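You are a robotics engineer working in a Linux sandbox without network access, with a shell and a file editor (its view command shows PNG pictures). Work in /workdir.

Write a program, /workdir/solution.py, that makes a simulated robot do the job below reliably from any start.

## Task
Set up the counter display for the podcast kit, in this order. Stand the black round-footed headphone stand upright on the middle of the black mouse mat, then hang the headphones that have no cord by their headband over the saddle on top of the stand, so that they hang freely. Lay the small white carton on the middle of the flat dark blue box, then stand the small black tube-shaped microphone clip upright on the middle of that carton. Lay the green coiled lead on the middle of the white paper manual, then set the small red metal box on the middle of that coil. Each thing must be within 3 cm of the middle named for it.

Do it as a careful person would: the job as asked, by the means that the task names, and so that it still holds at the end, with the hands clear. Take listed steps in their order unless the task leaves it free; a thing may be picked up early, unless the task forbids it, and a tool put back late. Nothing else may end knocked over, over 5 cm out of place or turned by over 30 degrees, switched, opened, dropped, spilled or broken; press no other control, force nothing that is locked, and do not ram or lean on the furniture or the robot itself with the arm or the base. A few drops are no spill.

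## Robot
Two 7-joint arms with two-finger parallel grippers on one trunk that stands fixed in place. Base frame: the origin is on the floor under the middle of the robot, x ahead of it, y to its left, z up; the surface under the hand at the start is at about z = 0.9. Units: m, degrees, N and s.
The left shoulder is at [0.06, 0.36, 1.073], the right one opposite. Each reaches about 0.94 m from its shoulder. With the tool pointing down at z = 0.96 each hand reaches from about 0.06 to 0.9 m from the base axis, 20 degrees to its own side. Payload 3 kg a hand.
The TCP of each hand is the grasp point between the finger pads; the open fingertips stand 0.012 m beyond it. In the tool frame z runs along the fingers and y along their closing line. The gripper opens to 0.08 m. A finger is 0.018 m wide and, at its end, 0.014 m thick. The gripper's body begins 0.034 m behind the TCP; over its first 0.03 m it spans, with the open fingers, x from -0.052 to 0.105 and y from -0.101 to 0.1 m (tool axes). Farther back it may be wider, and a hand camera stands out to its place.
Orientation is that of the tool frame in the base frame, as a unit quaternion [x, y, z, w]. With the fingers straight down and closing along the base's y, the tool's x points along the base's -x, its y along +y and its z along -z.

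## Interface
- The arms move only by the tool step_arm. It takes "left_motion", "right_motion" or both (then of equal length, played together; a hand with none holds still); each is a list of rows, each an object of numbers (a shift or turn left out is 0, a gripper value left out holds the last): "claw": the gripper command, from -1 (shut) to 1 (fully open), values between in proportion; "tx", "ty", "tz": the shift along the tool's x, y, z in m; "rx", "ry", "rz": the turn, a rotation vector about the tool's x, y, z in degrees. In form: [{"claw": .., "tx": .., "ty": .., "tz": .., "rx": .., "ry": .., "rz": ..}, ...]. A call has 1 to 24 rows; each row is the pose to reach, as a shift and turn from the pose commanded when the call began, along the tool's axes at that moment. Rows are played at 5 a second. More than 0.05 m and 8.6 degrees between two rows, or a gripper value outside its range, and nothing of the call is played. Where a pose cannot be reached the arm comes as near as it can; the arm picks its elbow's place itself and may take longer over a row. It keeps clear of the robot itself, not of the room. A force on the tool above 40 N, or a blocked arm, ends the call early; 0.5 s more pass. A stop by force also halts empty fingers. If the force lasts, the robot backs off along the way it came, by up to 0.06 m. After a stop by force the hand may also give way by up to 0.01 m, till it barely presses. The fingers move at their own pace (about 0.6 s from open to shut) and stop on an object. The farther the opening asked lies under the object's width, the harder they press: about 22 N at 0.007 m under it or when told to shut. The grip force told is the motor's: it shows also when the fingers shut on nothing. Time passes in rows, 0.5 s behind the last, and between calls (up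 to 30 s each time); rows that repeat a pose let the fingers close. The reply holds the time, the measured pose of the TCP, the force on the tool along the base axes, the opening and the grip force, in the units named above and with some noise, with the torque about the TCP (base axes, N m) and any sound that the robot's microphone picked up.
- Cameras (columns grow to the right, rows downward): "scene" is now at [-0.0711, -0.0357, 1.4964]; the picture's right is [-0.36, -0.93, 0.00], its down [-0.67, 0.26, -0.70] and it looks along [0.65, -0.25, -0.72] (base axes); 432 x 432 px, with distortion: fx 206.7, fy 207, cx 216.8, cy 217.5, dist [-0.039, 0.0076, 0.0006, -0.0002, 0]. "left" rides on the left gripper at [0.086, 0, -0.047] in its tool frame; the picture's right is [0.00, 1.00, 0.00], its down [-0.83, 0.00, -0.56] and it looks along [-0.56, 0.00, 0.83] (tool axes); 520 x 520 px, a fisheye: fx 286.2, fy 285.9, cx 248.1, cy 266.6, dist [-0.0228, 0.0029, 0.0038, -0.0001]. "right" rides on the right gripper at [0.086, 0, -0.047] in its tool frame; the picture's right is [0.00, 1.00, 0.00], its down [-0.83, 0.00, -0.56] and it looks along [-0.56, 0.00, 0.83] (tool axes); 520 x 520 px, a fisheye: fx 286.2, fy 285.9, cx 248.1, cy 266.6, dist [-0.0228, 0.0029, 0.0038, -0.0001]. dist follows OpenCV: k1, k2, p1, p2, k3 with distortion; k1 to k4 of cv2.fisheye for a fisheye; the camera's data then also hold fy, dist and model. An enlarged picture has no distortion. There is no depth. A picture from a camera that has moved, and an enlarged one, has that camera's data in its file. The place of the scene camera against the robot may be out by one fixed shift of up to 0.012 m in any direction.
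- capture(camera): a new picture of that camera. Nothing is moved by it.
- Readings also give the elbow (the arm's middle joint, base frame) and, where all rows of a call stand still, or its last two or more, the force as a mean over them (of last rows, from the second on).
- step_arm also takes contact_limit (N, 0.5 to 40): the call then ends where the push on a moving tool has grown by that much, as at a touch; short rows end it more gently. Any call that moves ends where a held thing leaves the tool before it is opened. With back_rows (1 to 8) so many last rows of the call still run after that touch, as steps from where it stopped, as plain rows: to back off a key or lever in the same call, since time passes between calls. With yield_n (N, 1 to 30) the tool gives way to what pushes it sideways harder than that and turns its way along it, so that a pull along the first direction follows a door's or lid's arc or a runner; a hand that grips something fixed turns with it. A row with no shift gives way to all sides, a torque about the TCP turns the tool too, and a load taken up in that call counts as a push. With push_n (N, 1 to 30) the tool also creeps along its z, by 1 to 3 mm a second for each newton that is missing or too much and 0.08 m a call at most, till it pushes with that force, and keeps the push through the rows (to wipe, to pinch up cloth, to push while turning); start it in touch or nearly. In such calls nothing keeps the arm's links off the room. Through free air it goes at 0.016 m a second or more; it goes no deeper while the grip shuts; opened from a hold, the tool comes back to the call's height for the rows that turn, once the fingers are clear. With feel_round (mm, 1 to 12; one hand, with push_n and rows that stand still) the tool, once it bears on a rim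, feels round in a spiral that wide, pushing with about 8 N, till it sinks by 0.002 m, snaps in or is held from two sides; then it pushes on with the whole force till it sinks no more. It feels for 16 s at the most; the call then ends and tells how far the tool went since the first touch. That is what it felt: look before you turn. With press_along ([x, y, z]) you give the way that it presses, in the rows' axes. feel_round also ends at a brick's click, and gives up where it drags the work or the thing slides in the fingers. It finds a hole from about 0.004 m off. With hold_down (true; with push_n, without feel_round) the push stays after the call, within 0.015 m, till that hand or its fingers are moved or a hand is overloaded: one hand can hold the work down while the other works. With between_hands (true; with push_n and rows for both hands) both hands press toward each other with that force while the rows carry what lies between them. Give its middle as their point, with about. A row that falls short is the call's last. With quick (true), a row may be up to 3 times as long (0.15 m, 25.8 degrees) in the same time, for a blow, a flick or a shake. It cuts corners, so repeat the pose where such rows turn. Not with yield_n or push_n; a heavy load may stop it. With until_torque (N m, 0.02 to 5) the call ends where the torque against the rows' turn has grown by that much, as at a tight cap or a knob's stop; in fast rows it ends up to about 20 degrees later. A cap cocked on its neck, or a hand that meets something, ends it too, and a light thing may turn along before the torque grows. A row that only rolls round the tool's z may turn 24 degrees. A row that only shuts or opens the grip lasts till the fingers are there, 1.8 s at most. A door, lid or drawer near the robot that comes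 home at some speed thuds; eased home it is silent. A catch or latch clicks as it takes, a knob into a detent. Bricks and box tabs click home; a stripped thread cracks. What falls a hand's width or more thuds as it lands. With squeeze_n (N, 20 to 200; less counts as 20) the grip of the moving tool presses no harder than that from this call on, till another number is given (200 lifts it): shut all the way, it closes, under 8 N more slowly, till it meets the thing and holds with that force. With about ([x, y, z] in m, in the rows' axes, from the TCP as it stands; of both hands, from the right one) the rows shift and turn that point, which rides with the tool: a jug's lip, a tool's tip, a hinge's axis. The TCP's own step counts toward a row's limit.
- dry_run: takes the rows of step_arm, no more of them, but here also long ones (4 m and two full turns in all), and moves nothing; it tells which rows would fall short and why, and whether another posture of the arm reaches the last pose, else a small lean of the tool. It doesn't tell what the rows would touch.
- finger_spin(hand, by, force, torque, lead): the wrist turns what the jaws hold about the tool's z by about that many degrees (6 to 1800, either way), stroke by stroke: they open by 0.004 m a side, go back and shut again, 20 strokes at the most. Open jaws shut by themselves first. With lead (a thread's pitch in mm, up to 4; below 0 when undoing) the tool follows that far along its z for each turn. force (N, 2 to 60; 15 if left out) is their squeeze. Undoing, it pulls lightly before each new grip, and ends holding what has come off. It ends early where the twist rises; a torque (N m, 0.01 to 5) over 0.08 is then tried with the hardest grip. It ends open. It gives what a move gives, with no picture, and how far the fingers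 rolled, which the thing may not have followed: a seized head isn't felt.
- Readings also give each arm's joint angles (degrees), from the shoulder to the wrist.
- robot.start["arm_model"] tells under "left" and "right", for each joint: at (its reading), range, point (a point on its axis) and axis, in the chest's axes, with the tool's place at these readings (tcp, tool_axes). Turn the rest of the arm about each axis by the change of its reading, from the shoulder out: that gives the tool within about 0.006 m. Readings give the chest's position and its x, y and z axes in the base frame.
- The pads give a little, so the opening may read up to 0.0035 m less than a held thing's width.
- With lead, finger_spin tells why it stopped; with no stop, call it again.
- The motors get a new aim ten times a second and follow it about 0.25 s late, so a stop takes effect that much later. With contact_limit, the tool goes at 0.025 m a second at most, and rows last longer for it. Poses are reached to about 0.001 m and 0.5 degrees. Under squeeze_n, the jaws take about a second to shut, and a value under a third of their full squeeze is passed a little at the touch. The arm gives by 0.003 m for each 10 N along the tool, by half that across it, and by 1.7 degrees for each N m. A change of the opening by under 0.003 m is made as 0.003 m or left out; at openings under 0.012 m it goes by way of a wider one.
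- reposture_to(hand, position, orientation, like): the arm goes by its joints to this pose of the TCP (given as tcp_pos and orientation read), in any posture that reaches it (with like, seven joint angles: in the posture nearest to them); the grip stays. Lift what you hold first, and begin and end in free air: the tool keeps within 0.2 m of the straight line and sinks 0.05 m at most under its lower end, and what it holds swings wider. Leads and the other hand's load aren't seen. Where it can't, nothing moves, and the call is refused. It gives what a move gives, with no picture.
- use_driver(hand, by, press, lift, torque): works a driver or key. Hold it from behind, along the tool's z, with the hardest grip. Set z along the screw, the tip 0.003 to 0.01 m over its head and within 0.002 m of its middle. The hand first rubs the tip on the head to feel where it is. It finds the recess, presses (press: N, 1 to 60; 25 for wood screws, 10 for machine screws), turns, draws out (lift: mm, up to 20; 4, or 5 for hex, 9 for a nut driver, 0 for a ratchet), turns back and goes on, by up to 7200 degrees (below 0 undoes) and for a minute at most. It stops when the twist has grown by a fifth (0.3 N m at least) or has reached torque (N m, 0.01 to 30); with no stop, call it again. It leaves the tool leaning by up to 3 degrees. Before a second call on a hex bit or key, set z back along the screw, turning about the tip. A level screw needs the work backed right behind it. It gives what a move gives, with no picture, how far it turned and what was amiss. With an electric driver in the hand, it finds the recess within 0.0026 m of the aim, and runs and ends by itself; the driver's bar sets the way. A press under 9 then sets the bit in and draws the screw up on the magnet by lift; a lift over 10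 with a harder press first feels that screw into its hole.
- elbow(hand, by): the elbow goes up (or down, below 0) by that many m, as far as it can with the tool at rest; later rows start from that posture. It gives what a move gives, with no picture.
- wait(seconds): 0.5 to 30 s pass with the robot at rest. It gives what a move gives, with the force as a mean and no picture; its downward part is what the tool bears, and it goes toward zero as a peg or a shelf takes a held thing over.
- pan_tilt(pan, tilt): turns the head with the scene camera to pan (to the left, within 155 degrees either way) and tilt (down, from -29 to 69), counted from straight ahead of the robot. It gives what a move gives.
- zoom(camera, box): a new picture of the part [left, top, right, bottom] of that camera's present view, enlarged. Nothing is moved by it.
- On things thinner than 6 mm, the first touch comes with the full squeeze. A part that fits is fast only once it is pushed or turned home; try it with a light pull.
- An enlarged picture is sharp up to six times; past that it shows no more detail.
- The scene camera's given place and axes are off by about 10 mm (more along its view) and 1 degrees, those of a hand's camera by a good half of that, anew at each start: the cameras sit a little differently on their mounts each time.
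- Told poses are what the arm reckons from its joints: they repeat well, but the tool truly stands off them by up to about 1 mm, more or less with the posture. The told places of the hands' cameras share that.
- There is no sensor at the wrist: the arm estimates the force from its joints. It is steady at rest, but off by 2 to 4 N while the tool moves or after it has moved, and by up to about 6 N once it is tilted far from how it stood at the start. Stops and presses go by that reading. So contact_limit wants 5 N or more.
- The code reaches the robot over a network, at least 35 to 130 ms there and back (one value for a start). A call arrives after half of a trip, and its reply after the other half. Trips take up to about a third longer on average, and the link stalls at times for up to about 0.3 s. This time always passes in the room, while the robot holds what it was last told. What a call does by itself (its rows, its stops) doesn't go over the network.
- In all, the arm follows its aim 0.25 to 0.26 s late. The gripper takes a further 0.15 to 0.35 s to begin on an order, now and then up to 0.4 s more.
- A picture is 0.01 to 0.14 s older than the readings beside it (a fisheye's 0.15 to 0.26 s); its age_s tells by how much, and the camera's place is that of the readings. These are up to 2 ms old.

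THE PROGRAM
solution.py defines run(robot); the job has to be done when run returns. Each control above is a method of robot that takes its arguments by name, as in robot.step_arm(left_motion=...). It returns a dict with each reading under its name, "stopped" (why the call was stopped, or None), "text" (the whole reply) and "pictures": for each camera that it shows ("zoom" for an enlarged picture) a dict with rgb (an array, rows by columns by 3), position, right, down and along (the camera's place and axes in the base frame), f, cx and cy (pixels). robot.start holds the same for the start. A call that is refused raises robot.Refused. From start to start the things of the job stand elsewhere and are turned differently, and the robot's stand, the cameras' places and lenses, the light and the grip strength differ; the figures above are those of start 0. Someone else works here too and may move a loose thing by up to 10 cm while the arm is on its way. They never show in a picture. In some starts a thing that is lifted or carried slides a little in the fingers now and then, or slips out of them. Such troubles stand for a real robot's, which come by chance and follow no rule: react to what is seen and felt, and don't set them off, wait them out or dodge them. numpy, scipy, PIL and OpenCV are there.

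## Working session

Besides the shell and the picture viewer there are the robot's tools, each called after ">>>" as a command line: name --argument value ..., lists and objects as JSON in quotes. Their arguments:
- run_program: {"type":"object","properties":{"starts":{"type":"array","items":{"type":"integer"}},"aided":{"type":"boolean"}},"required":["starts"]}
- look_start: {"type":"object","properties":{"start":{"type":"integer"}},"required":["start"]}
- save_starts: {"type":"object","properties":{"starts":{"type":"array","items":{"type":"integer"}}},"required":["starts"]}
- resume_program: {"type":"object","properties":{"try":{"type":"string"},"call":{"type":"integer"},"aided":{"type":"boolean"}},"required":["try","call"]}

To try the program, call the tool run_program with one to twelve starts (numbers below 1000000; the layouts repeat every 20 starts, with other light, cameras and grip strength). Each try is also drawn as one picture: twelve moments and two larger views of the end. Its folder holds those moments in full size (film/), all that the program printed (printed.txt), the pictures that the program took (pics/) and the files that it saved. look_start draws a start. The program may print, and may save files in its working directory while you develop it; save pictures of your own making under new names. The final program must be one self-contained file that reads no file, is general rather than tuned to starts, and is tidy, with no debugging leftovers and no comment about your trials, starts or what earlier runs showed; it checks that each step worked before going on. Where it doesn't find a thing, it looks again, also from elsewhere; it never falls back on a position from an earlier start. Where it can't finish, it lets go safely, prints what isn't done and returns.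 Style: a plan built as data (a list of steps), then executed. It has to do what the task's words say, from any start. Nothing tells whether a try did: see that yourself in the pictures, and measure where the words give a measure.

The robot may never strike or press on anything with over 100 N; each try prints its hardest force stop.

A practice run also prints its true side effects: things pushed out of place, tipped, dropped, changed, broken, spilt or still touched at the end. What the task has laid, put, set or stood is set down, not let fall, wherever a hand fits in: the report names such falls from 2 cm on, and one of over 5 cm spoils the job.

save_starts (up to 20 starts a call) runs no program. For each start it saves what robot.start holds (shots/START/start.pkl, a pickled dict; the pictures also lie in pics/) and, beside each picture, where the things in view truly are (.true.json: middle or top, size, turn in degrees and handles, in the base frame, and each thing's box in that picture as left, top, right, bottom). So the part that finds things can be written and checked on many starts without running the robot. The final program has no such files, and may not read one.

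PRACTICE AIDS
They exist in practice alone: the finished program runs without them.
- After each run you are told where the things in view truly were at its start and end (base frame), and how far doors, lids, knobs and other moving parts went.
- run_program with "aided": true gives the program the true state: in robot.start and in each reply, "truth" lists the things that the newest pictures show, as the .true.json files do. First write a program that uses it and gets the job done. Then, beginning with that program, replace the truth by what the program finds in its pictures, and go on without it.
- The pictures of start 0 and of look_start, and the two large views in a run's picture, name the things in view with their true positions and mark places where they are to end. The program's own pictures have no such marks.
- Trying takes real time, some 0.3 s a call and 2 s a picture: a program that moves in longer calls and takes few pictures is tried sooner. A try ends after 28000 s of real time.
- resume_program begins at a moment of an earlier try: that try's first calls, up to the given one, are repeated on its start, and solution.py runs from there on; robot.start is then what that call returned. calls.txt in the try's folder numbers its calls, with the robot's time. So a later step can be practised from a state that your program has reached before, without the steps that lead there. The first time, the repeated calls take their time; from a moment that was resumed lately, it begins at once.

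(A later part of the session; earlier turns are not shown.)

```bash
cd /workdir/dev; cat parts/p3_vision.py
```

```text
# ------------------------------------------------------------------------------------------------
# Vision
# ------------------------------------------------------------------------------------------------

COARSE = 4  # pixels per cell of the masks of a picture
LENS_HALF_ANGLE = 57
MISTAKEN_FOR = {"dark": ("slate",), "blue": ("slate",), "slate": ("dark", "blue", "green")}
REACHES = (0.016, 0.012, 0.008, 0.005, 0.003, 0.002)  # how far edges are sought, round by round
HAND_MOUNT_SPREAD = np.r_[0.004, 0.004, 0.007, np.radians([0.45] * 3)]
MOUNT_SPREAD = {"left": HAND_MOUNT_SPREAD, "right": HAND_MOUNT_SPREAD,
                "scene": np.r_[0.008, 0.008, 0.014, np.radians([0.8] * 3)]}


def colour_maps(image):
    """For each colour, how well each pixel fits it (0 to 1), judged against the counter's wood."""
    sample = image[::3, ::3].reshape(-1, 3)
    red, green, blue = sample.T
    wooden = (red > 1.12 * blue) & (green > 50) & (green > 0.75 * red) & (green < 1.08 * red)
    wood = np.float32([145, 130, 105])
    if wooden.sum() > 200:
        paleness = blue[wooden] / red[wooden]
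        wood = np.median(sample[wooden][paleness < np.quantile(paleness, 0.3) + 0.06], 0)
    relative = image / wood
    red, green, blue = np.moveaxis(np.log(relative + 0.04), 2, 0)
    maps = {
        "blue": ramp(1.5 * blue - 0.5 * red - green, 0.75, 1.05) * ramp(relative[..., 2], 0.3, 0.45),
        "green": ramp(green - (red + blue) / 2, 0.06, 0.3),
        "red": ramp(red - green, 0.2, 0.5),
        "white": np.interp(blue - red, [0.03, 0.25, 0.5], [0, 0.5, 1]) * ramp(relative[..., 0], 0.35, 0.6),
    }
    plain = (1 - maps["blue"]) * (1 - maps["green"]) * (1 - maps["red"])
    maps["slate"] = ramp(relative[..., 0], 0.65, 0.3)
    maps["dark"] = maps["slate"] * plain
    return {name: values.astype(np.float32) for name, values in maps.items()}


def sample_at(image, pixels):
    """Interpolated values of an image at pixels (rows, columns, 2); zero outside it."""
    return cv2.remap(image, pixels.astype(np.float32), None, cv2.INTER_LINEAR)


class View:
    """A picture with its camera. `mount` is the camera's learnt offset, shared by its pictures."""

    def __init__(self, picture, camera, mount):
        self.picture, self.camera, self.mount = picture, camera, mount
        self.image = cv2.GaussianBlur(picture["rgb"].astype(np.float32), (0, 0), 0.7)
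        self.maps = colour_maps(self.image)
        self.size = np.array(picture["rgb"].shape[1::-1])
        self.focal = np.array([picture["f"], picture.get("fy", picture["f"])])
        self.middle = np.array([picture["cx"], picture["cy"]])
        self.update()
        columns, rows = (np.arange(COARSE / 2 - 0.5, n, COARSE) for n in self.size)
        self.cells = np.stack(np.meshgrid(columns, rows), -1)
        self.local_rays = self.unproject(self.cells.reshape(-1, 2))
        self.clear = np.ones(self.cells.shape[:2], np.float32)
        self.hide(self.local_rays[:, 2] < np.cos(np.radians(LENS_HALF_ANGLE)))

    def update(self):
        told = np.array([self.picture[key] for key in ("right", "down", "along")], float)
        self.position = self.picture["position"] + self.mount[:3] @ told
        self.axes = rotation_matrix(self.mount[3:]).T @ told

    def distort(self, local):
        model, k = self.picture.get("model"), self.picture.get("dist")
        if model == "fisheye":
            radius = np.maximum(length(local[..., :2]), 1e-9)
            angle = np.arctan2(radius, local[..., 2])
            scale = angle * np.polyval([k[3], k[2], k[1], k[0], 1], angle ** 2) / radius
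            return local[..., :2] * scale[..., None]
        flat = np.clip(local[..., :2] / np.maximum(local[..., 2:], 1e-6), -3, 3)
        if model == "radial":
            return flat * np.polyval([k[4], k[1], k[0], 1], length(flat) ** 2)[..., None]
        return flat

    def project(self, points):
        return self.middle + self.focal * self.distort((points - self.position) @ self.axes.T)

    def unproject(self, pixels):
        """Unit rays in the camera's axes through these pixels."""
        flat = (pixels - self.middle) / self.focal
        angles = np.linspace(0, 1.5 if self.picture.get("model") == "fisheye" else 1.2, 300)
        radii = self.distort(np.c_[np.sin(angles), 0 * angles, np.cos(angles)])[:, 0]
        angle = np.interp(length(flat), np.maximum.accumulate(radii), angles)
        return np.c_[unit(flat) * np.sin(angle)[:, None], np.cos(angle)]

    @property
    def rays(self):
        return self.local_rays @ self.axes

    def hide(self, cells):
        """Marks cells, and those next to them, as telling nothing about the counter."""
        covered = cells.reshape(self.clear.shape).astype(np.uint8)
        self.clear[cv2.dilate(covered, np.ones((3, 3))) > 0] = 0

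    def cell_values(self, cells, pixels):
        return sample_at(cells, (pixels + 0.5) / COARSE - 0.5)

    def shows(self, points):
        return self.cell_values(self.clear, self.project(points)[None])[0] > 0.5


@dataclass
class Outline:
    """Points on the outline of a thing's parts of one colour, with the way out of it in a view."""
    view: View
    colour: str
    points: np.ndarray
    outward: np.ndarray
    contrasted: np.ndarray


@dataclass
class Sighting:
    """A pose fitted from a seat; the share of its outline that is borne out, and of how many points."""
    pose: np.ndarray
    seat: np.ndarray
    quality: float
    tested: float


UNSEEN = Sighting(None, None, 0, 0)


def strongest_step(views, axis, places, across):
    """Among places along a base axis, the one at which the counter begins over the dark floor."""
    grid = np.stack(np.meshgrid(places, across, [COUNTER_TOP], indexing="ij"), -1)[:, :, 0]
    grid = grid[..., [axis, 1 - axis, 2]]
    rise = np.zeros(len(places) - 6)
    for view in views:
        pixels = view.project(grid)
        dark, clear = sample_at(view.maps["slate"], pixels), view.cell_values(view.clear, pixels)
        rise += ((dark[:-6] - dark[6:]) * clear[6:] * clear[:-6]).sum(1)
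    rise = np.convolve(rise, [1, 2, 3, 2, 1], "same") / 9
    return places[3 + rise.argmax()], rise.max() / len(across)


class Vision:
    """Finds things in views, given what is known of the other things and of the counter."""

    def __init__(self, world):
        self.world = world

    def confusing(self, thing, colour, view, rays):
        """Which rays end on something else that has this colour."""
        result = np.zeros(len(rays), bool)
        for other in self.world.others(thing):
            if other.kind.colour in (colour, *MISTAKEN_FOR.get(colour, ())):
                result |= np.isfinite(other.kind.solid.depth(other.pose, view.position, rays))
        if colour in ("dark", "slate", "white"):
            result |= ~self.world.ends_on_counter(view.position, rays)
        return result

    def outlines(self, thing, pose, views):
        """The parts of the thing's outline that the views should show."""
        for view, (colour, look) in itertools.product(views, thing.kind.looks.items()):
            sight = look.points - (view.position - pose[:3, 3]) @ pose[:3, :3]
            rim = np.flatnonzero((sight * look.first).sum(1) * (sight * look.second).sum(1) < 0)
            if len(rim):
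                rim = rim[view.shows(carry(pose, look.points[rim]))]
            if len(rim) < 3:
                continue
            points = carry(pose, look.points[rim])
            normal = unit(np.cross(sight[rim], look.tangents[rim]))
            normal *= np.sign((normal * (look.first + look.second)[rim]).sum(1))[:, None]
            normal = normal @ pose[:3, :3].T
            distance = length(points - view.position)
            margin = 0.0015 + 2 * distance / view.focal[0]
            rays = unit(points + normal * margin[:, None] - view.position)
            keep = np.isinf(look.depth(pose, view.position, rays))
            covers = [(other.kind.solid, other.pose) for other in self.world.others(thing)]
            if len(look.parts) < len(thing.kind.solid.parts):
                covers.append((thing.kind.solid, pose))
            for solid, place in covers:
                keep &= solid.depth(place, view.position, rays) > distance - 0.004
            if keep.sum() < 3:
                continue
            points, normal, rays = (points - normal * thing.kind.bevel)[keep], normal[keep], rays[keep]
            pixels = view.project(points)
            along = unit(view.project(points + 1e-4 * np.cross(normal, rays)) - pixels)
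            outward = along[:, ::-1] * [1, -1]
            outward *= np.sign((outward * (view.project(points + 1e-4 * normal) - pixels)).sum(1))[:, None]
            yield Outline(view, colour, points, outward, ~self.confusing(thing, colour, view, rays))

    @staticmethod
    def match(outline, reach):
        """For each point: pixels to the best edge within reach, its strength, pixels a metre."""
        view = outline.view
        scale = view.focal[0] / length(outline.points - view.position)
        limit = np.minimum(reach * scale + 2, 45)[:, None]
        shares = np.linspace(-1, 1, 31)
        steps, wing = limit * shares, np.maximum(limit / 12, 1.5 + 0.0005 * scale[:, None])
        pixels = view.project(outline.points)[:, None]

        def change(image):
            inner, outer = (sample_at(image, pixels + offsets[..., None] * outline.outward[:, None])
                            for offsets in (steps - wing, steps + wing))
            return inner - outer

        drop = change(view.maps[outline.colour])
        best = np.argmax(drop * (1 - 0.45 * np.abs(shares)), 1)[:, None]
        around = np.abs(steps - np.take_along_axis(steps, best, 1)) < 2 * wing
        contrast = length(change(view.image)) * around
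        weights = np.maximum(contrast - 0.6 * contrast.max(1, keepdims=True), 0) + 1e-9
        return (steps * weights).sum(1) / weights.sum(1), np.take_along_axis(drop, best, 1)[:, 0], scale

    def equations(self, thing, pose, outline, reach):
        """Weighted linear equations for the step of the thing's pose and of the camera's mount."""
        view = outline.view
        offset, strength, scale = self.match(outline, reach)
        points, pixels = outline.points, view.project(outline.points)
        slope = np.stack([((view.project(points + 1e-5 * axis) - pixels) * outline.outward).sum(1)
                          for axis in np.eye(3)], 1) / 1e-5
        noise = 1 + 0.001 * scale
        robust = 1 + (offset / (0.7 + 0.35 * reach * scale)) ** 2
        weight = (ramp(strength, 0.15, 0.7) * np.where(outline.contrasted, 1, 0.3)
                  / noise / np.sqrt(robust) / thing.kind.roughness)[:, None]
        of_thing = np.c_[slope, np.cross(points - thing.kind.middle(pose), slope)]
        of_camera = -np.c_[slope @ view.axes.T, np.cross(points - view.position, slope) @ view.axes.T]
        return of_thing * weight, of_camera * weight, offset * weight[:, 0]

    @staticmethod
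    def prior(thing, pose, start, spread, axes):
        """Equations that hold a pose near its start, by the spread along and about these axes."""
        drift = np.r_[thing.kind.middle(pose) - thing.kind.middle(start),
                      rotation_vector(pose[:3, :3] @ start[:3, :3].T)]
        rows = np.kron(np.eye(2), axes.T) / np.r_[spread[:3], np.radians(spread[3:])][:, None]
        return rows, -rows @ drift

    @staticmethod
    def stepped(thing, pose, step):
        middle = thing.kind.middle(pose)
        swing = np.eye(4)
        swing[:3, :3] = rotation_matrix(step[3:])
        return shift(*(middle + step[:3])) @ swing @ shift(*-middle) @ pose

    def refine(self, thing, start, views, spread=None, axes=np.eye(3), reaches=REACHES):
        """The pose near start whose outline fits the views best."""
        pose, spread = start, thing.kind.spread if spread is None else spread
        for reach in reaches:
            blocks = [self.equations(thing, pose, outline, reach)[::2]
                      for outline in self.outlines(thing, pose, views)]
            blocks.append(self.prior(thing, pose, start, spread, axes))
            rows, values = np.vstack([b[0] for b in blocks]), np.hstack([b[1] for b in blocks])
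            pose = self.stepped(thing, pose, np.linalg.solve(rows.T @ rows, rows.T @ values))
        return pose

    def calibrate(self, views, jaws):
        """Fits the things' poses and the cameras' offsets together, to the views of the counter
        and to the jaws, which are pairs of a hand's open pads and a view of them."""
        things = self.world.others(None)
        starts = [thing.seated() for thing in things]
        every_view = views + [view for _, view in jaws]
        mounts = {view.camera: view.mount for view in every_view}
        slots = {key: slice(6 * i, 6 * i + 6)
                 for i, key in enumerate([thing.name for thing in things] + list(mounts))}
        for reach in (0.012, 0.01, 0.007, 0.005, 0.003, 0.003, 0.002):
            normal, right = np.zeros((6 * len(slots),) * 2), np.zeros(6 * len(slots))

            def add(values, blocks):
                for key, rows in blocks.items():
                    right[slots[key]] += rows.T @ values
                    for other, other_rows in blocks.items():
                        normal[slots[key], slots[other]] += rows.T @ other_rows

            for thing, start in zip(things, starts):
                rows, values = self.prior(thing, thing.pose, start, thing.kind.spread, np.eye(3))
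                add(values, {thing.name: rows})
                for outline in self.outlines(thing, thing.pose, views):
                    of_thing, of_camera, values = self.equations(thing, thing.pose, outline, reach)
                    add(values, {thing.name: of_thing, outline.view.camera: of_camera})
            for pads, view in jaws:
                for outline in self.outlines(pads, pads.pose, [view]):
                    _, of_camera, values = self.equations(pads, pads.pose, outline, reach * 0.6)
                    add(values, {view.camera: of_camera})
            for camera, mount in mounts.items():
                rows = np.diag(1 / MOUNT_SPREAD[camera])
                add(-rows @ mount, {camera: rows})
            step = np.linalg.solve(normal, right)
            for thing in things:
                thing.pose = self.stepped(thing, thing.pose, step[slots[thing.name]])
            for camera, mount in mounts.items():
                mount += step[slots[camera]]
            for view in every_view:
                view.update()

    def quality(self, thing, pose, views, slack=0.002):
        """The share of the outline that the views bear out, and how many points they test."""
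        good = tested = 0.0
        for outline in self.outlines(thing, pose, views):
            view = outline.view
            _, strength, scale = self.match(outline, slack * thing.kind.roughness)
            inside = view.project(outline.points) - outline.outward * (1.5 + 0.002 * scale)[:, None]
            filled = sample_at(view.maps[outline.colour], inside[None])[0] > 0.25
            edged = strength > 0.25
            good += (edged & outline.contrasted).sum() + 0.25 * (~outline.contrasted & filled).sum()
            tested += outline.contrasted.sum() + (~outline.contrasted * np.where(filled, 0.3, 1)).sum()
        return good / (tested + 5), tested

    def evidence(self, thing, view):
        """An image that is 1 where the thing may be, -1 where it is not, 0 where nothing is told."""
        rays = view.rays
        told = ~self.confusing(thing, thing.kind.colour, view, rays)
        for other in self.world.others(thing):
            if other.held_by:
                told &= np.isinf(other.kind.solid.depth(other.pose, view.position, rays))
        told = cv2.erode(told.reshape(view.clear.shape).astype(np.float32), np.ones((2, 2)))
        told = cv2.resize(told * view.clear, tuple(view.size))
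        return (2 * view.maps[thing.kind.colour] - 1) * told

    @staticmethod
    def candidates(kind, evidence, rest, level, bounds, count):
        """The likeliest poses of a thing that rests this way on this level, within the bounds."""
        cell, reach = kind.search_cell, kind.search_reach
        xs, ys = (np.arange(low - reach * cell, high + reach * cell, cell) for low, high in bounds)
        grid = np.stack(np.meshgrid(xs, ys, [level], indexing="ij"), -1)[:, :, 0]
        yaws = kind.yaws(rest, 12)
        scores = np.zeros((len(yaws),) + grid.shape[:2], np.float32)
        for height, template in kind.slices(rest):
            layers = [sample_at(image, view.project(grid + [0, 0, height])) for view, image in evidence]
            layer = sum(layers) / np.maximum(sum(np.abs(layer) > 0.01 for layer in layers), 1)
            for score, yaw in zip(scores, yaws):
                spin = cv2.getRotationMatrix2D((reach, reach), float(yaw), 1)
                score += cv2.filter2D(np.float32(layer), -1, cv2.warpAffine(template, spin, template.shape))
        scores, grid = scores[:, reach:-reach, reach:-reach], grid[reach:-reach, reach:-reach]
        result, near = [], int(0.025 / cell)
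        while len(result) < count and scores.size and scores.max() > 0.1:
            k, i, j = np.unravel_index(scores.argmax(), scores.shape)
            result.append((scores[k, i, j], shift(*grid[i, j]) @ turn("z", yaws[k]) @ rest))
            scores[np.arange(k - 2, k + 3) % len(yaws),
                   max(0, i - near):i + near + 1, max(0, j - near):j + near + 1] = 0
        return result

    def sighting(self, thing, seat, views, slack, spread=None, reaches=REACHES):
        """The fit that begins at this seat."""
        pose = self.refine(thing, seat, views, spread, reaches=reaches)
        return Sighting(pose, seat, *self.quality(thing, pose, views, slack))

    def askew(self, thing, sighting, views):
        """The sighting, or a clearly better one in which the thing leans on something."""
        best = self.sighting(thing, sighting.pose, views, 0.002)
        level, bar = best, best.quality + 0.04
        for lean in [np.eye(4)] + [turn(axis, degrees) for axis in "xy" for degrees in (-15, 15)]:
            middle = thing.kind.middle(sighting.pose)
            start = shift(*middle) @ lean @ shift(*-middle) @ sighting.pose
            start = raised(start, max(COUNTER_TOP - carry(start, thing.kind.solid.corners)[:, 2].min(), 0))
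            pose = self.refine(thing, start, views, leeway(10), reaches=REACHES[:2] + REACHES)
            quality, tested = self.quality(thing, pose, views)
            if quality > max(bar, best.quality):
                best = Sighting(pose, pose, quality, tested)
        return sighting if best is level else best

    def best_twin(self, thing, sighting, views, slack):
        """The best of a sighting and of those with the thing turned so that it looks much the same."""
        seat = replace(thing, pose=sighting.pose, seat=sighting.seat).seated()
        twins = [self.sighting(thing, seat @ turn("z", yaw), views, slack) for yaw in thing.kind.twins]
        return max([sighting] + twins, key=lambda twin: twin.quality)

    def search(self, thing, views, floors, rests=(UPRIGHT,), slack=0.003):
        """The sighting on one of the floors that the views bear out best."""
        evidence = [(view, self.evidence(thing, view)) for view in views]
        guesses = sorted((guess for rest in rests for level, bounds in floors for guess in
                          self.candidates(thing.kind, evidence, rest, level, bounds, 4)),
                         key=lambda guess: -guess[0])
        sightings = [self.sighting(thing, guess, views, slack)
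                     for score, guess in guesses[:4 + 2 * len(rests) * len(floors)]
                     if score > 0.6 * guesses[0][0]]
        return max(sightings, key=lambda sighting: sighting.quality, default=UNSEEN)
```

```bash
cd /workdir/dev; cat parts/p4_arm.py parts/p6_body.py
```

```text
# ------------------------------------------------------------------------------------------------
# The arms
# ------------------------------------------------------------------------------------------------

HANDS = ("left", "right")
OTHER = {"left": "right", "right": "left"}
PALM = [span((-0.034, -0.102, -0.105), (0.034, 0.102, -0.034)),
        span((-0.052, -0.025, -0.11), (0.105, 0.025, -0.034))]
TRUNK = Solid([span((-0.3, -0.1, 0.5), (-0.04, 0.1, 1.62))], spacing=0.5)
ARM_RADII = np.array([0.06] * 13 + [0.045, 0.035, 0.04, 0.055, 0.055, 0.05, 0.055, 0.05, 0.048, 0.032])
HAND_BALLS = np.array([(0, y, -0.07, 0.052) for y in (-0.07, -0.025, 0.025, 0.07)]
                      + [(0.075, 0, -0.06, 0.04), (0, -0.045, -0.012, 0.03), (0, 0.045, -0.012, 0.03)])
ALL_RADII = np.r_[ARM_RADII, HAND_BALLS[:, 3]]


@functools.cache
def hand_solid(opening):
    """The gripper in its tool frame."""
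    inner = opening / 2
    fingers = [span((-0.009, side * (inner + near), low), (0.009, side * (inner + far), high))
               for side in (-1, 1) for near, far, low, high in (
                   (0, 0.014, -0.004, 0.012), (0.002, 0.019, -0.012, -0.004), (0.004, 0.025, -0.034, -0.012))]
    return Solid(fingers + PALM)


@functools.cache
def own_hand_solid(opening):
    """What a hand's camera sees of its own gripper, a little enlarged."""
    inner = opening / 2
    fingers = [span((-0.011, side * (inner - 0.003), low), (0.011, side * (inner + far), high))
               for side in (-1, 1) for far, low, high in ((0.018, -0.01, 0.014), (0.028, -0.04, -0.003))]
    return Solid(fingers + [span((-0.034, -0.105, -0.105), (0.034, 0.105, -0.03))], spacing=0.5)


class Arm:
    """Kinematics of one arm, for whole arrays of postures (joint angles in radians) at once."""

    def __init__(self, model, chest):
        self.at, self.limits = np.radians(model["at"]), np.radians(model["range"])
        self.points = carry(chest, np.array(model["point"]))
        self.axes = unit(np.array(model["axis"])) @ chest[:3, :3].T
        tool = shift(*model["tcp"])
        tool[:3, :3] = Rotation.from_matrix(np.transpose(model["tool_axes"])).as_matrix()
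        self.tool = chest @ tool
        self.crosses = np.cross(self.axes[:, None], -np.eye(3))
        self.side = np.sign(self.axes[0, 2])  # the arms are mirror images of each other

    def frames(self, postures):
        """The tool's pose, and a point on each joint's axis with that axis."""
        angles = (postures - self.at)[..., None, None]
        swings = (np.eye(3) + np.sin(angles) * self.crosses
                  + (1 - np.cos(angles)) * (self.crosses @ self.crosses))
        steps = np.zeros(swings.shape[:-2] + (4, 4))
        steps[..., :3, :3], steps[..., 3, 3] = swings, 1
        steps[..., :3, 3] = self.points - (swings @ self.points[..., None])[..., 0]
        for joint in range(1, 7):
            steps[..., joint, :, :] = steps[..., joint - 1, :, :] @ steps[..., joint, :, :]
        points = (steps[..., :3, :3] @ self.points[..., None])[..., 0] + steps[..., :3, 3]
        axes = (steps[..., :3, :3] @ self.axes[..., None])[..., 0]
        return steps[..., 6, :, :] @ self.tool, points, axes

    def pose(self, postures):
        return self.frames(postures)[0]

    def toward(self, postures, targets, rounds, damping=1e-4):
        """Postures moved toward the targets by the least joint motion, as the arm itself does it."""
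        for _ in range(rounds):
            tool, points, axes = self.frames(postures)
            error = np.concatenate([
                targets[..., :3, 3] - tool[..., :3, 3],
                rotation_vector(targets[..., :3, :3] @ np.swapaxes(tool[..., :3, :3], -1, -2))], -1)
            effect = np.concatenate([np.cross(axes, tool[..., None, :3, 3] - points), axes], -1)
            normal = np.swapaxes(effect, -1, -2) @ effect + damping * np.eye(6)
            step = (effect @ np.linalg.solve(normal, error[..., None]))[..., 0]
            step /= np.maximum(np.abs(step).max(-1, keepdims=True) / 0.5, 1)
            postures = np.clip(postures + step, *self.limits.T)
        return postures

    def balls(self, postures):
        """Centres of balls that cover the arm (ARM_RADII) and then the open hand (ALL_RADII)."""
        tool, points, axes = self.frames(postures)
        shoulder, upper, elbow, wrist, flange = (points[..., i, :] for i in (1, 2, 3, 5, 6))
        fore = wrist - axes[..., 4, :] * (axes[..., 4, :] * (wrist - elbow)).sum(-1, keepdims=True)
        knuckle = flange - 0.107 * tool[..., :3, 2]
        sideways, down = axes[..., 5, :] * self.side, tool[..., :3, 2]
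        centres = [shoulder + axes[..., 1, :] * offset for offset in (-0.06, 0.06)]
        centres += [shoulder + (upper - shoulder) * share for share in (0, 0.22, 0.42, 0.6, 0.8)]
        centres += [elbow + axes[..., 3, :] * offset for offset in (-0.055, 0, 0.055)]
        centres += [fore + (wrist - fore) * share + sideways * offset for share, offset in (
            (0.1, 0), (0.25, 0), (0.4, 0), (0.55, 0.05), (0.7, 0.075), (0.85, 0.08), (1, 0.08), (1, 0.01))]
        centres += [(wrist + knuckle) / 2, knuckle, knuckle + 0.04 * down, flange - 0.025 * down,
                    flange - 0.025 * down - 0.06 * self.side * tool[..., :3, 1]]
        return np.concatenate([np.stack(centres, -2), carry(tool, HAND_BALLS[:, :3])], -2)

    def postures_for(self, targets, swivels=(0, -30, 30, -60, 60)):
        """For each target pose, one posture for each swivel of the elbow; not all of them reach it."""
        targets = np.repeat(targets[:, None], len(swivels), 1)
        way = targets[..., :3, 3] - 0.2 * targets[..., :3, 2] - self.points[0]
        reach = np.hypot(way[..., 0], way[..., 1])
        seeds = np.zeros(targets.shape[:2] + (7,))
        seeds[..., 0] = self.side * np.arctan2(way[..., 1], way[..., 0]) + np.radians(swivels)
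        seeds[..., 2] = -0.8 * np.radians(swivels)
        seeds[..., 1] = np.radians(np.interp(reach, [0.25, 0.75], [-25, 45]))
        seeds[..., 3] = np.radians(np.interp(reach, [0.25, 0.75], [145, 55]))
        seeds[..., 5] = np.pi - seeds[..., 1] - seeds[..., 3]
        tool, _, axes = self.frames(seeds)
        roll = np.arctan2((np.cross(tool[..., :3, 1], targets[..., :3, 1]) * axes[..., 6, :]).sum(-1),
                          (tool[..., :3, 1] * targets[..., :3, 1]).sum(-1))
        middle = self.limits[6].mean()
        seeds[..., 6] = (roll - middle + np.pi) % (2 * np.pi) - np.pi + middle
        return self.toward(self.toward(seeds, targets, 4, 0.01), targets, 6)

    def strain(self, postures, targets):
        """A cost for awkward postures; infinite where they miss their targets."""
        distance, angle = gap(self.pose(postures), targets)
        degrees, (low, high) = np.degrees(postures), np.degrees(self.limits).T
        slack = np.minimum(degrees - low, high - degrees).min(-1)
        cost = (2 * ramp(slack, 20, 0) ** 2 + 1.5 * ramp(degrees[..., 3], 48, 28) ** 2
                + 0.3 * (degrees[..., 2] / 60) ** 2 + 0.2 * (degrees[..., 4] / 60) ** 2)
        missed = (distance > 0.002) | (angle > 1) | (slack < 4) | (degrees[..., 3] < 30)
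        return np.where(missed, np.inf, cost)


class Figure:
    """The robot's shape as it stands, from its latest readings."""

    def __init__(self, start):
        chest = shift(*start["chest position"])
        chest[:3, :3] = np.transpose(start["chest axes"])
        self.arms = {hand: Arm(start["arm_model"][hand], chest) for hand in HANDS}
        self.tools, self.postures, self.widths = {}, {}, {}
        self.read(start)

    def read(self, reply):
        for hand in HANDS:
            if hand + "_tcp_pos" in reply:
                tool = shift(*reply[hand + "_tcp_pos"])
                tool[:3, :3] = Rotation.from_quat(reply[hand + "_orientation"]).as_matrix()
                self.tools[hand], self.widths[hand] = tool, reply[hand + "_width"]
                self.postures[hand] = np.radians(reply[hand + "_joint angles"])

    def hand(self, hand):
        return hand_solid(round(self.widths[hand], 3))

    def covers(self, view):
        """Which of a view's rays meet the robot."""
        rays = view.rays
        covered = np.zeros(len(rays), bool)
        for hand, arm in self.arms.items():
            offsets = arm.balls(self.postures[hand])[:len(ARM_RADII)] - view.position
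            distances = length(offsets)
            near_edge = np.sqrt(np.maximum(distances ** 2 - (ARM_RADII + 0.008) ** 2, 0))
            covered |= (rays @ offsets.T > near_edge).any(1)
            solid = self.hand(hand)
            if view.camera == hand:
                solid = own_hand_solid(round(self.widths[hand], 3))
            covered |= np.isfinite(solid.depth(self.tools[hand], view.position, rays))
        return covered
# ------------------------------------------------------------------------------------------------
# Moving and looking
# ------------------------------------------------------------------------------------------------

CAMERAS = (*HANDS, "scene")
MOST_ROWS = 24
TOUCH = 6  # N
PLAIN, SURE, LIKELY, GONE = 0.9, 0.8, 0.65, 0.45  # shares of an outline that pictures bear out
ENOUGH = 25  # points of an outline that tell whether the thing is there
STRAY = (0.25, 2.0)  # how far from its last place a thing is looked for, first and then
LOOKOUTS = {
    "left": [shift(0.38, y, 1.42) @ turn("z", 35) @ POINTING_DOWN for y in (0.15, 0.08, 0.0)],
    "right": [shift(0.36, -0.58, 1.4) @ turn("z", -35) @ POINTING_DOWN],
}


class Trouble(Exception):
    """Something has not gone as planned."""


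class Body:
    """The robot's controls, in terms of poses."""

    def __init__(self, robot):
        self.robot, self.figure = robot, Figure(robot.start)

    def call(self, control, **arguments):
        try:
            reply = getattr(self.robot, control)(**arguments)
        except self.robot.Refused as refusal:
            raise Trouble(f"{control} was refused: {refusal}") from refusal
        self.figure.read(reply)
        return reply

    def play(self, hand, poses, opening=None, **options):
        """Plays the poses as rows; tells why they were stopped, if they were."""
        claw = {} if opening is None else {"claw": 2 * opening / FULL_OPENING - 1}
        for first in range(0, len(poses), MOST_ROWS):
            local = inverse(self.figure.tools[hand]) @ np.array(poses[first:first + MOST_ROWS])
            numbers = np.c_[local[:, :3, 3], np.degrees(rotation_vector(local[:, :3, :3]))].tolist()
            rows = [dict(zip(("tx", "ty", "tz", "rx", "ry", "rz"), row), **claw) for row in numbers]
            stopped = self.call("step_arm", **{hand + "_motion": rows}, **options)["stopped"]
            if stopped:
                return stopped
        return None

    def follow(self, hand, route, opening=None, step=0.045):
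        """Moves the tool along a route, easing into and out of each of its legs."""
        poses = []
        for start, end in zip([self.figure.tools[hand]] + list(route), route):
            distance, angle = gap(start, end)
            count = int(np.ceil(1.5 * max(distance / step, angle / 8) - 0.02))
            poses += [between(start, end, 3 * share ** 2 - 2 * share ** 3)
                      for share in np.linspace(0, 1, count + 1)[1:]]
        stopped = self.play(hand, poses + [route[-1]], opening)
        distance, angle = gap(self.figure.tools[hand], route[-1])
        if stopped or distance > 0.008 or angle > 4:
            raise Trouble(stopped or "the arm fell short of its aim")

    def feel(self, hand, end, step):
        """Moves the tool straight to a pose until it touches something; tells whether it did."""
        stopped = self.play(hand, sampled([self.figure.tools[hand], end], step, 2), contact_limit=TOUCH)
        return bool(stopped)

    def set_jaws(self, hand, opening):
        claw = 2 * opening / FULL_OPENING - 1
        self.call("step_arm", **{hand + "_motion": [{"claw": claw}] * 2})

    def reposture(self, hand, posture):
        tool = self.figure.arms[hand].pose(posture)
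        reply = self.call("reposture_to", hand=hand, position=tool[:3, 3].tolist(),
                          orientation=Rotation.from_matrix(tool[:3, :3]).as_quat().tolist(),
                          like=np.degrees(posture).tolist())
        if reply["stopped"]:
            raise Trouble(reply["stopped"])


class Eyes:
    """Takes pictures, and keeps what is known of the things in step with them."""

    def __init__(self, body):
        self.body, self.figure = body, body.figure
        self.mounts = {camera: np.zeros(6) for camera in CAMERAS}
        self.world = self.vision = None

    def view_of(self, picture, camera):
        view = View(picture, camera, self.mounts[camera])
        view.hide(self.figure.covers(view))
        return view

    def look(self, *cameras):
        return [self.view_of(self.body.call("capture", camera=camera)["pictures"][camera], camera)
                for camera in cameras]

    def jaws_in(self, views):
        """The open pads of the hands whose views these are, each with a view that shows them."""
        return [(Thing("pads", OPEN_PADS, self.figure.tools[view.camera]),
                 View(view.picture, view.camera, view.mount)) for view in views if view.camera in HANDS]

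    def find_counter(self, views, jaws):
        """Places the room by the counter's front edge and its right end."""
        Vision(World(0, 0)).calibrate(views, jaws)
        hands = [view for view in views if view.camera in HANDS]
        front, _ = strongest_step(hands, 0, np.arange(0.05, 0.45, 0.002), np.arange(-0.8, 0.6, 0.01))
        right, _ = strongest_step([view for view in views if view.camera == "right"], 1,
                                  np.arange(-1.45, -0.7, 0.003), front + np.arange(0.03, 0.35, 0.005))
        self.world = World(front, right)
        self.vision = Vision(self.world)

    @staticmethod
    def accept(thing, sighting):
        thing.pose, thing.seat, thing.lost = sighting.pose, sighting.seat, False

    def find_all(self, views, jaws):
        """Finds the things that stand on the counter, the plainest first, and the cameras' offsets."""
        counter = [(COUNTER_TOP, self.world.bounds(0.02))]
        for demanded in (SURE, LIKELY):
            for thing in self.world.things.values():
                if thing.lost:
                    sighting = self.vision.search(thing, views, counter, slack=0.004)
                    if sighting.quality > demanded:
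                        self.accept(thing, sighting)
            self.vision.calibrate(views, jaws)
        for thing in self.world.others(None):
            sighting = self.vision.sighting(thing, thing.seated(), views, 0.002)
            self.accept(thing, self.vision.best_twin(thing, sighting, views, 0.002))
        self.vision.calibrate(views, jaws)
        for thing in self.world.others(None):
            if tilt(thing.pose) > 1:
                thing.seat = thing.pose

    def refit(self, thing, views):
        """The best fit of a resting thing at or just beside its known place."""
        seat, spread = thing.seated(), leeway(0.3)
        best = self.vision.sighting(thing, seat, views, 0.003, spread, REACHES[3:])
        if best.quality < PLAIN:
            wider = self.vision.sighting(thing, seat, views, 0.003, spread)
            if wider.quality > best.quality + 0.06:
                return wider
        return best

    def seek(self, thing, views, reach):
        """The best sighting of the thing within reach of its last place, resting in any way."""
        bounds = self.world.bounds()
        if thing.pose is not None:
            around = thing.middle()[:2, None] + [-reach, reach]
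            bounds = np.clip(around, bounds[:, :1], bounds[:, 1:])
        sighting = self.vision.search(thing, views, self.world.floors(thing, bounds), thing.kind.rests)
        if sighting.quality > GONE:
            sighting = self.vision.best_twin(thing, sighting, views, 0.003)
        if 0.3 < sighting.quality < 0.95:
            sighting = self.vision.askew(thing, sighting, views)
        return sighting

    def locate(self, thing, views):
        """Puts a lost thing where the views show it best; tells how well they do."""
        best = UNSEEN if thing.pose is None else self.refit(thing, views)
        bar = max(best.quality + 0.04, LIKELY)
        for reach in STRAY:
            elsewhere = self.seek(thing, views, reach)
            if elsewhere.quality > max(bar, best.quality):
                best = elsewhere
            if best.quality > SURE:
                break
        if best.quality > LIKELY:
            if thing.pose is not None and gap(best.pose, thing.pose)[0] > 0.01:
                thing.alarms = 0
            self.accept(thing, best)
        return best.quality

    @staticmethod
    def judge(thing, quality, demanded):
        """Marks a thing as lost if it shows too poorly; each false alarm makes that less strict."""
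        if quality < demanded - 0.12 * thing.alarms:
            thing.lost, thing.alarms = True, thing.alarms + 1

    def follow(self, thing, views, demanded):
        """Brings a resting thing's pose up to date, or marks it as lost."""
        sighting = self.refit(thing, views)
        if sighting.tested > ENOUGH:
            if sighting.quality > LIKELY:
                self.accept(thing, sighting)
            self.judge(thing, sighting.quality, demanded)

    def check_others(self, thing, views):
        """Raises Trouble if one of the other things, being well in view, has left its place."""
        for other in self.world.others(thing):
            quality, tested = self.vision.quality(other, other.pose, views, 0.006)
            if tested > max(ENOUGH, other.kind.solid.radius / 0.0015):
                self.judge(other, quality, GONE)
                if other.lost:
                    raise Trouble(f"{other.name} not where it was")

    def follow_held(self, thing, views):
        """Brings the pose of a thing in the hand up to date, where it has slid in the fingers."""
        axes = self.figure.tools[thing.held_by][:3, :3]
        pose = self.vision.refine(thing, thing.pose, views, np.array([0.005, 0.001, 0.005, 2, 8, 2]), axes)
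        before, after = (self.vision.quality(thing, place, views)[0] for place in (thing.pose, pose))
        if after > max(before + 0.08, LIKELY):
            thing.pose = pose
```

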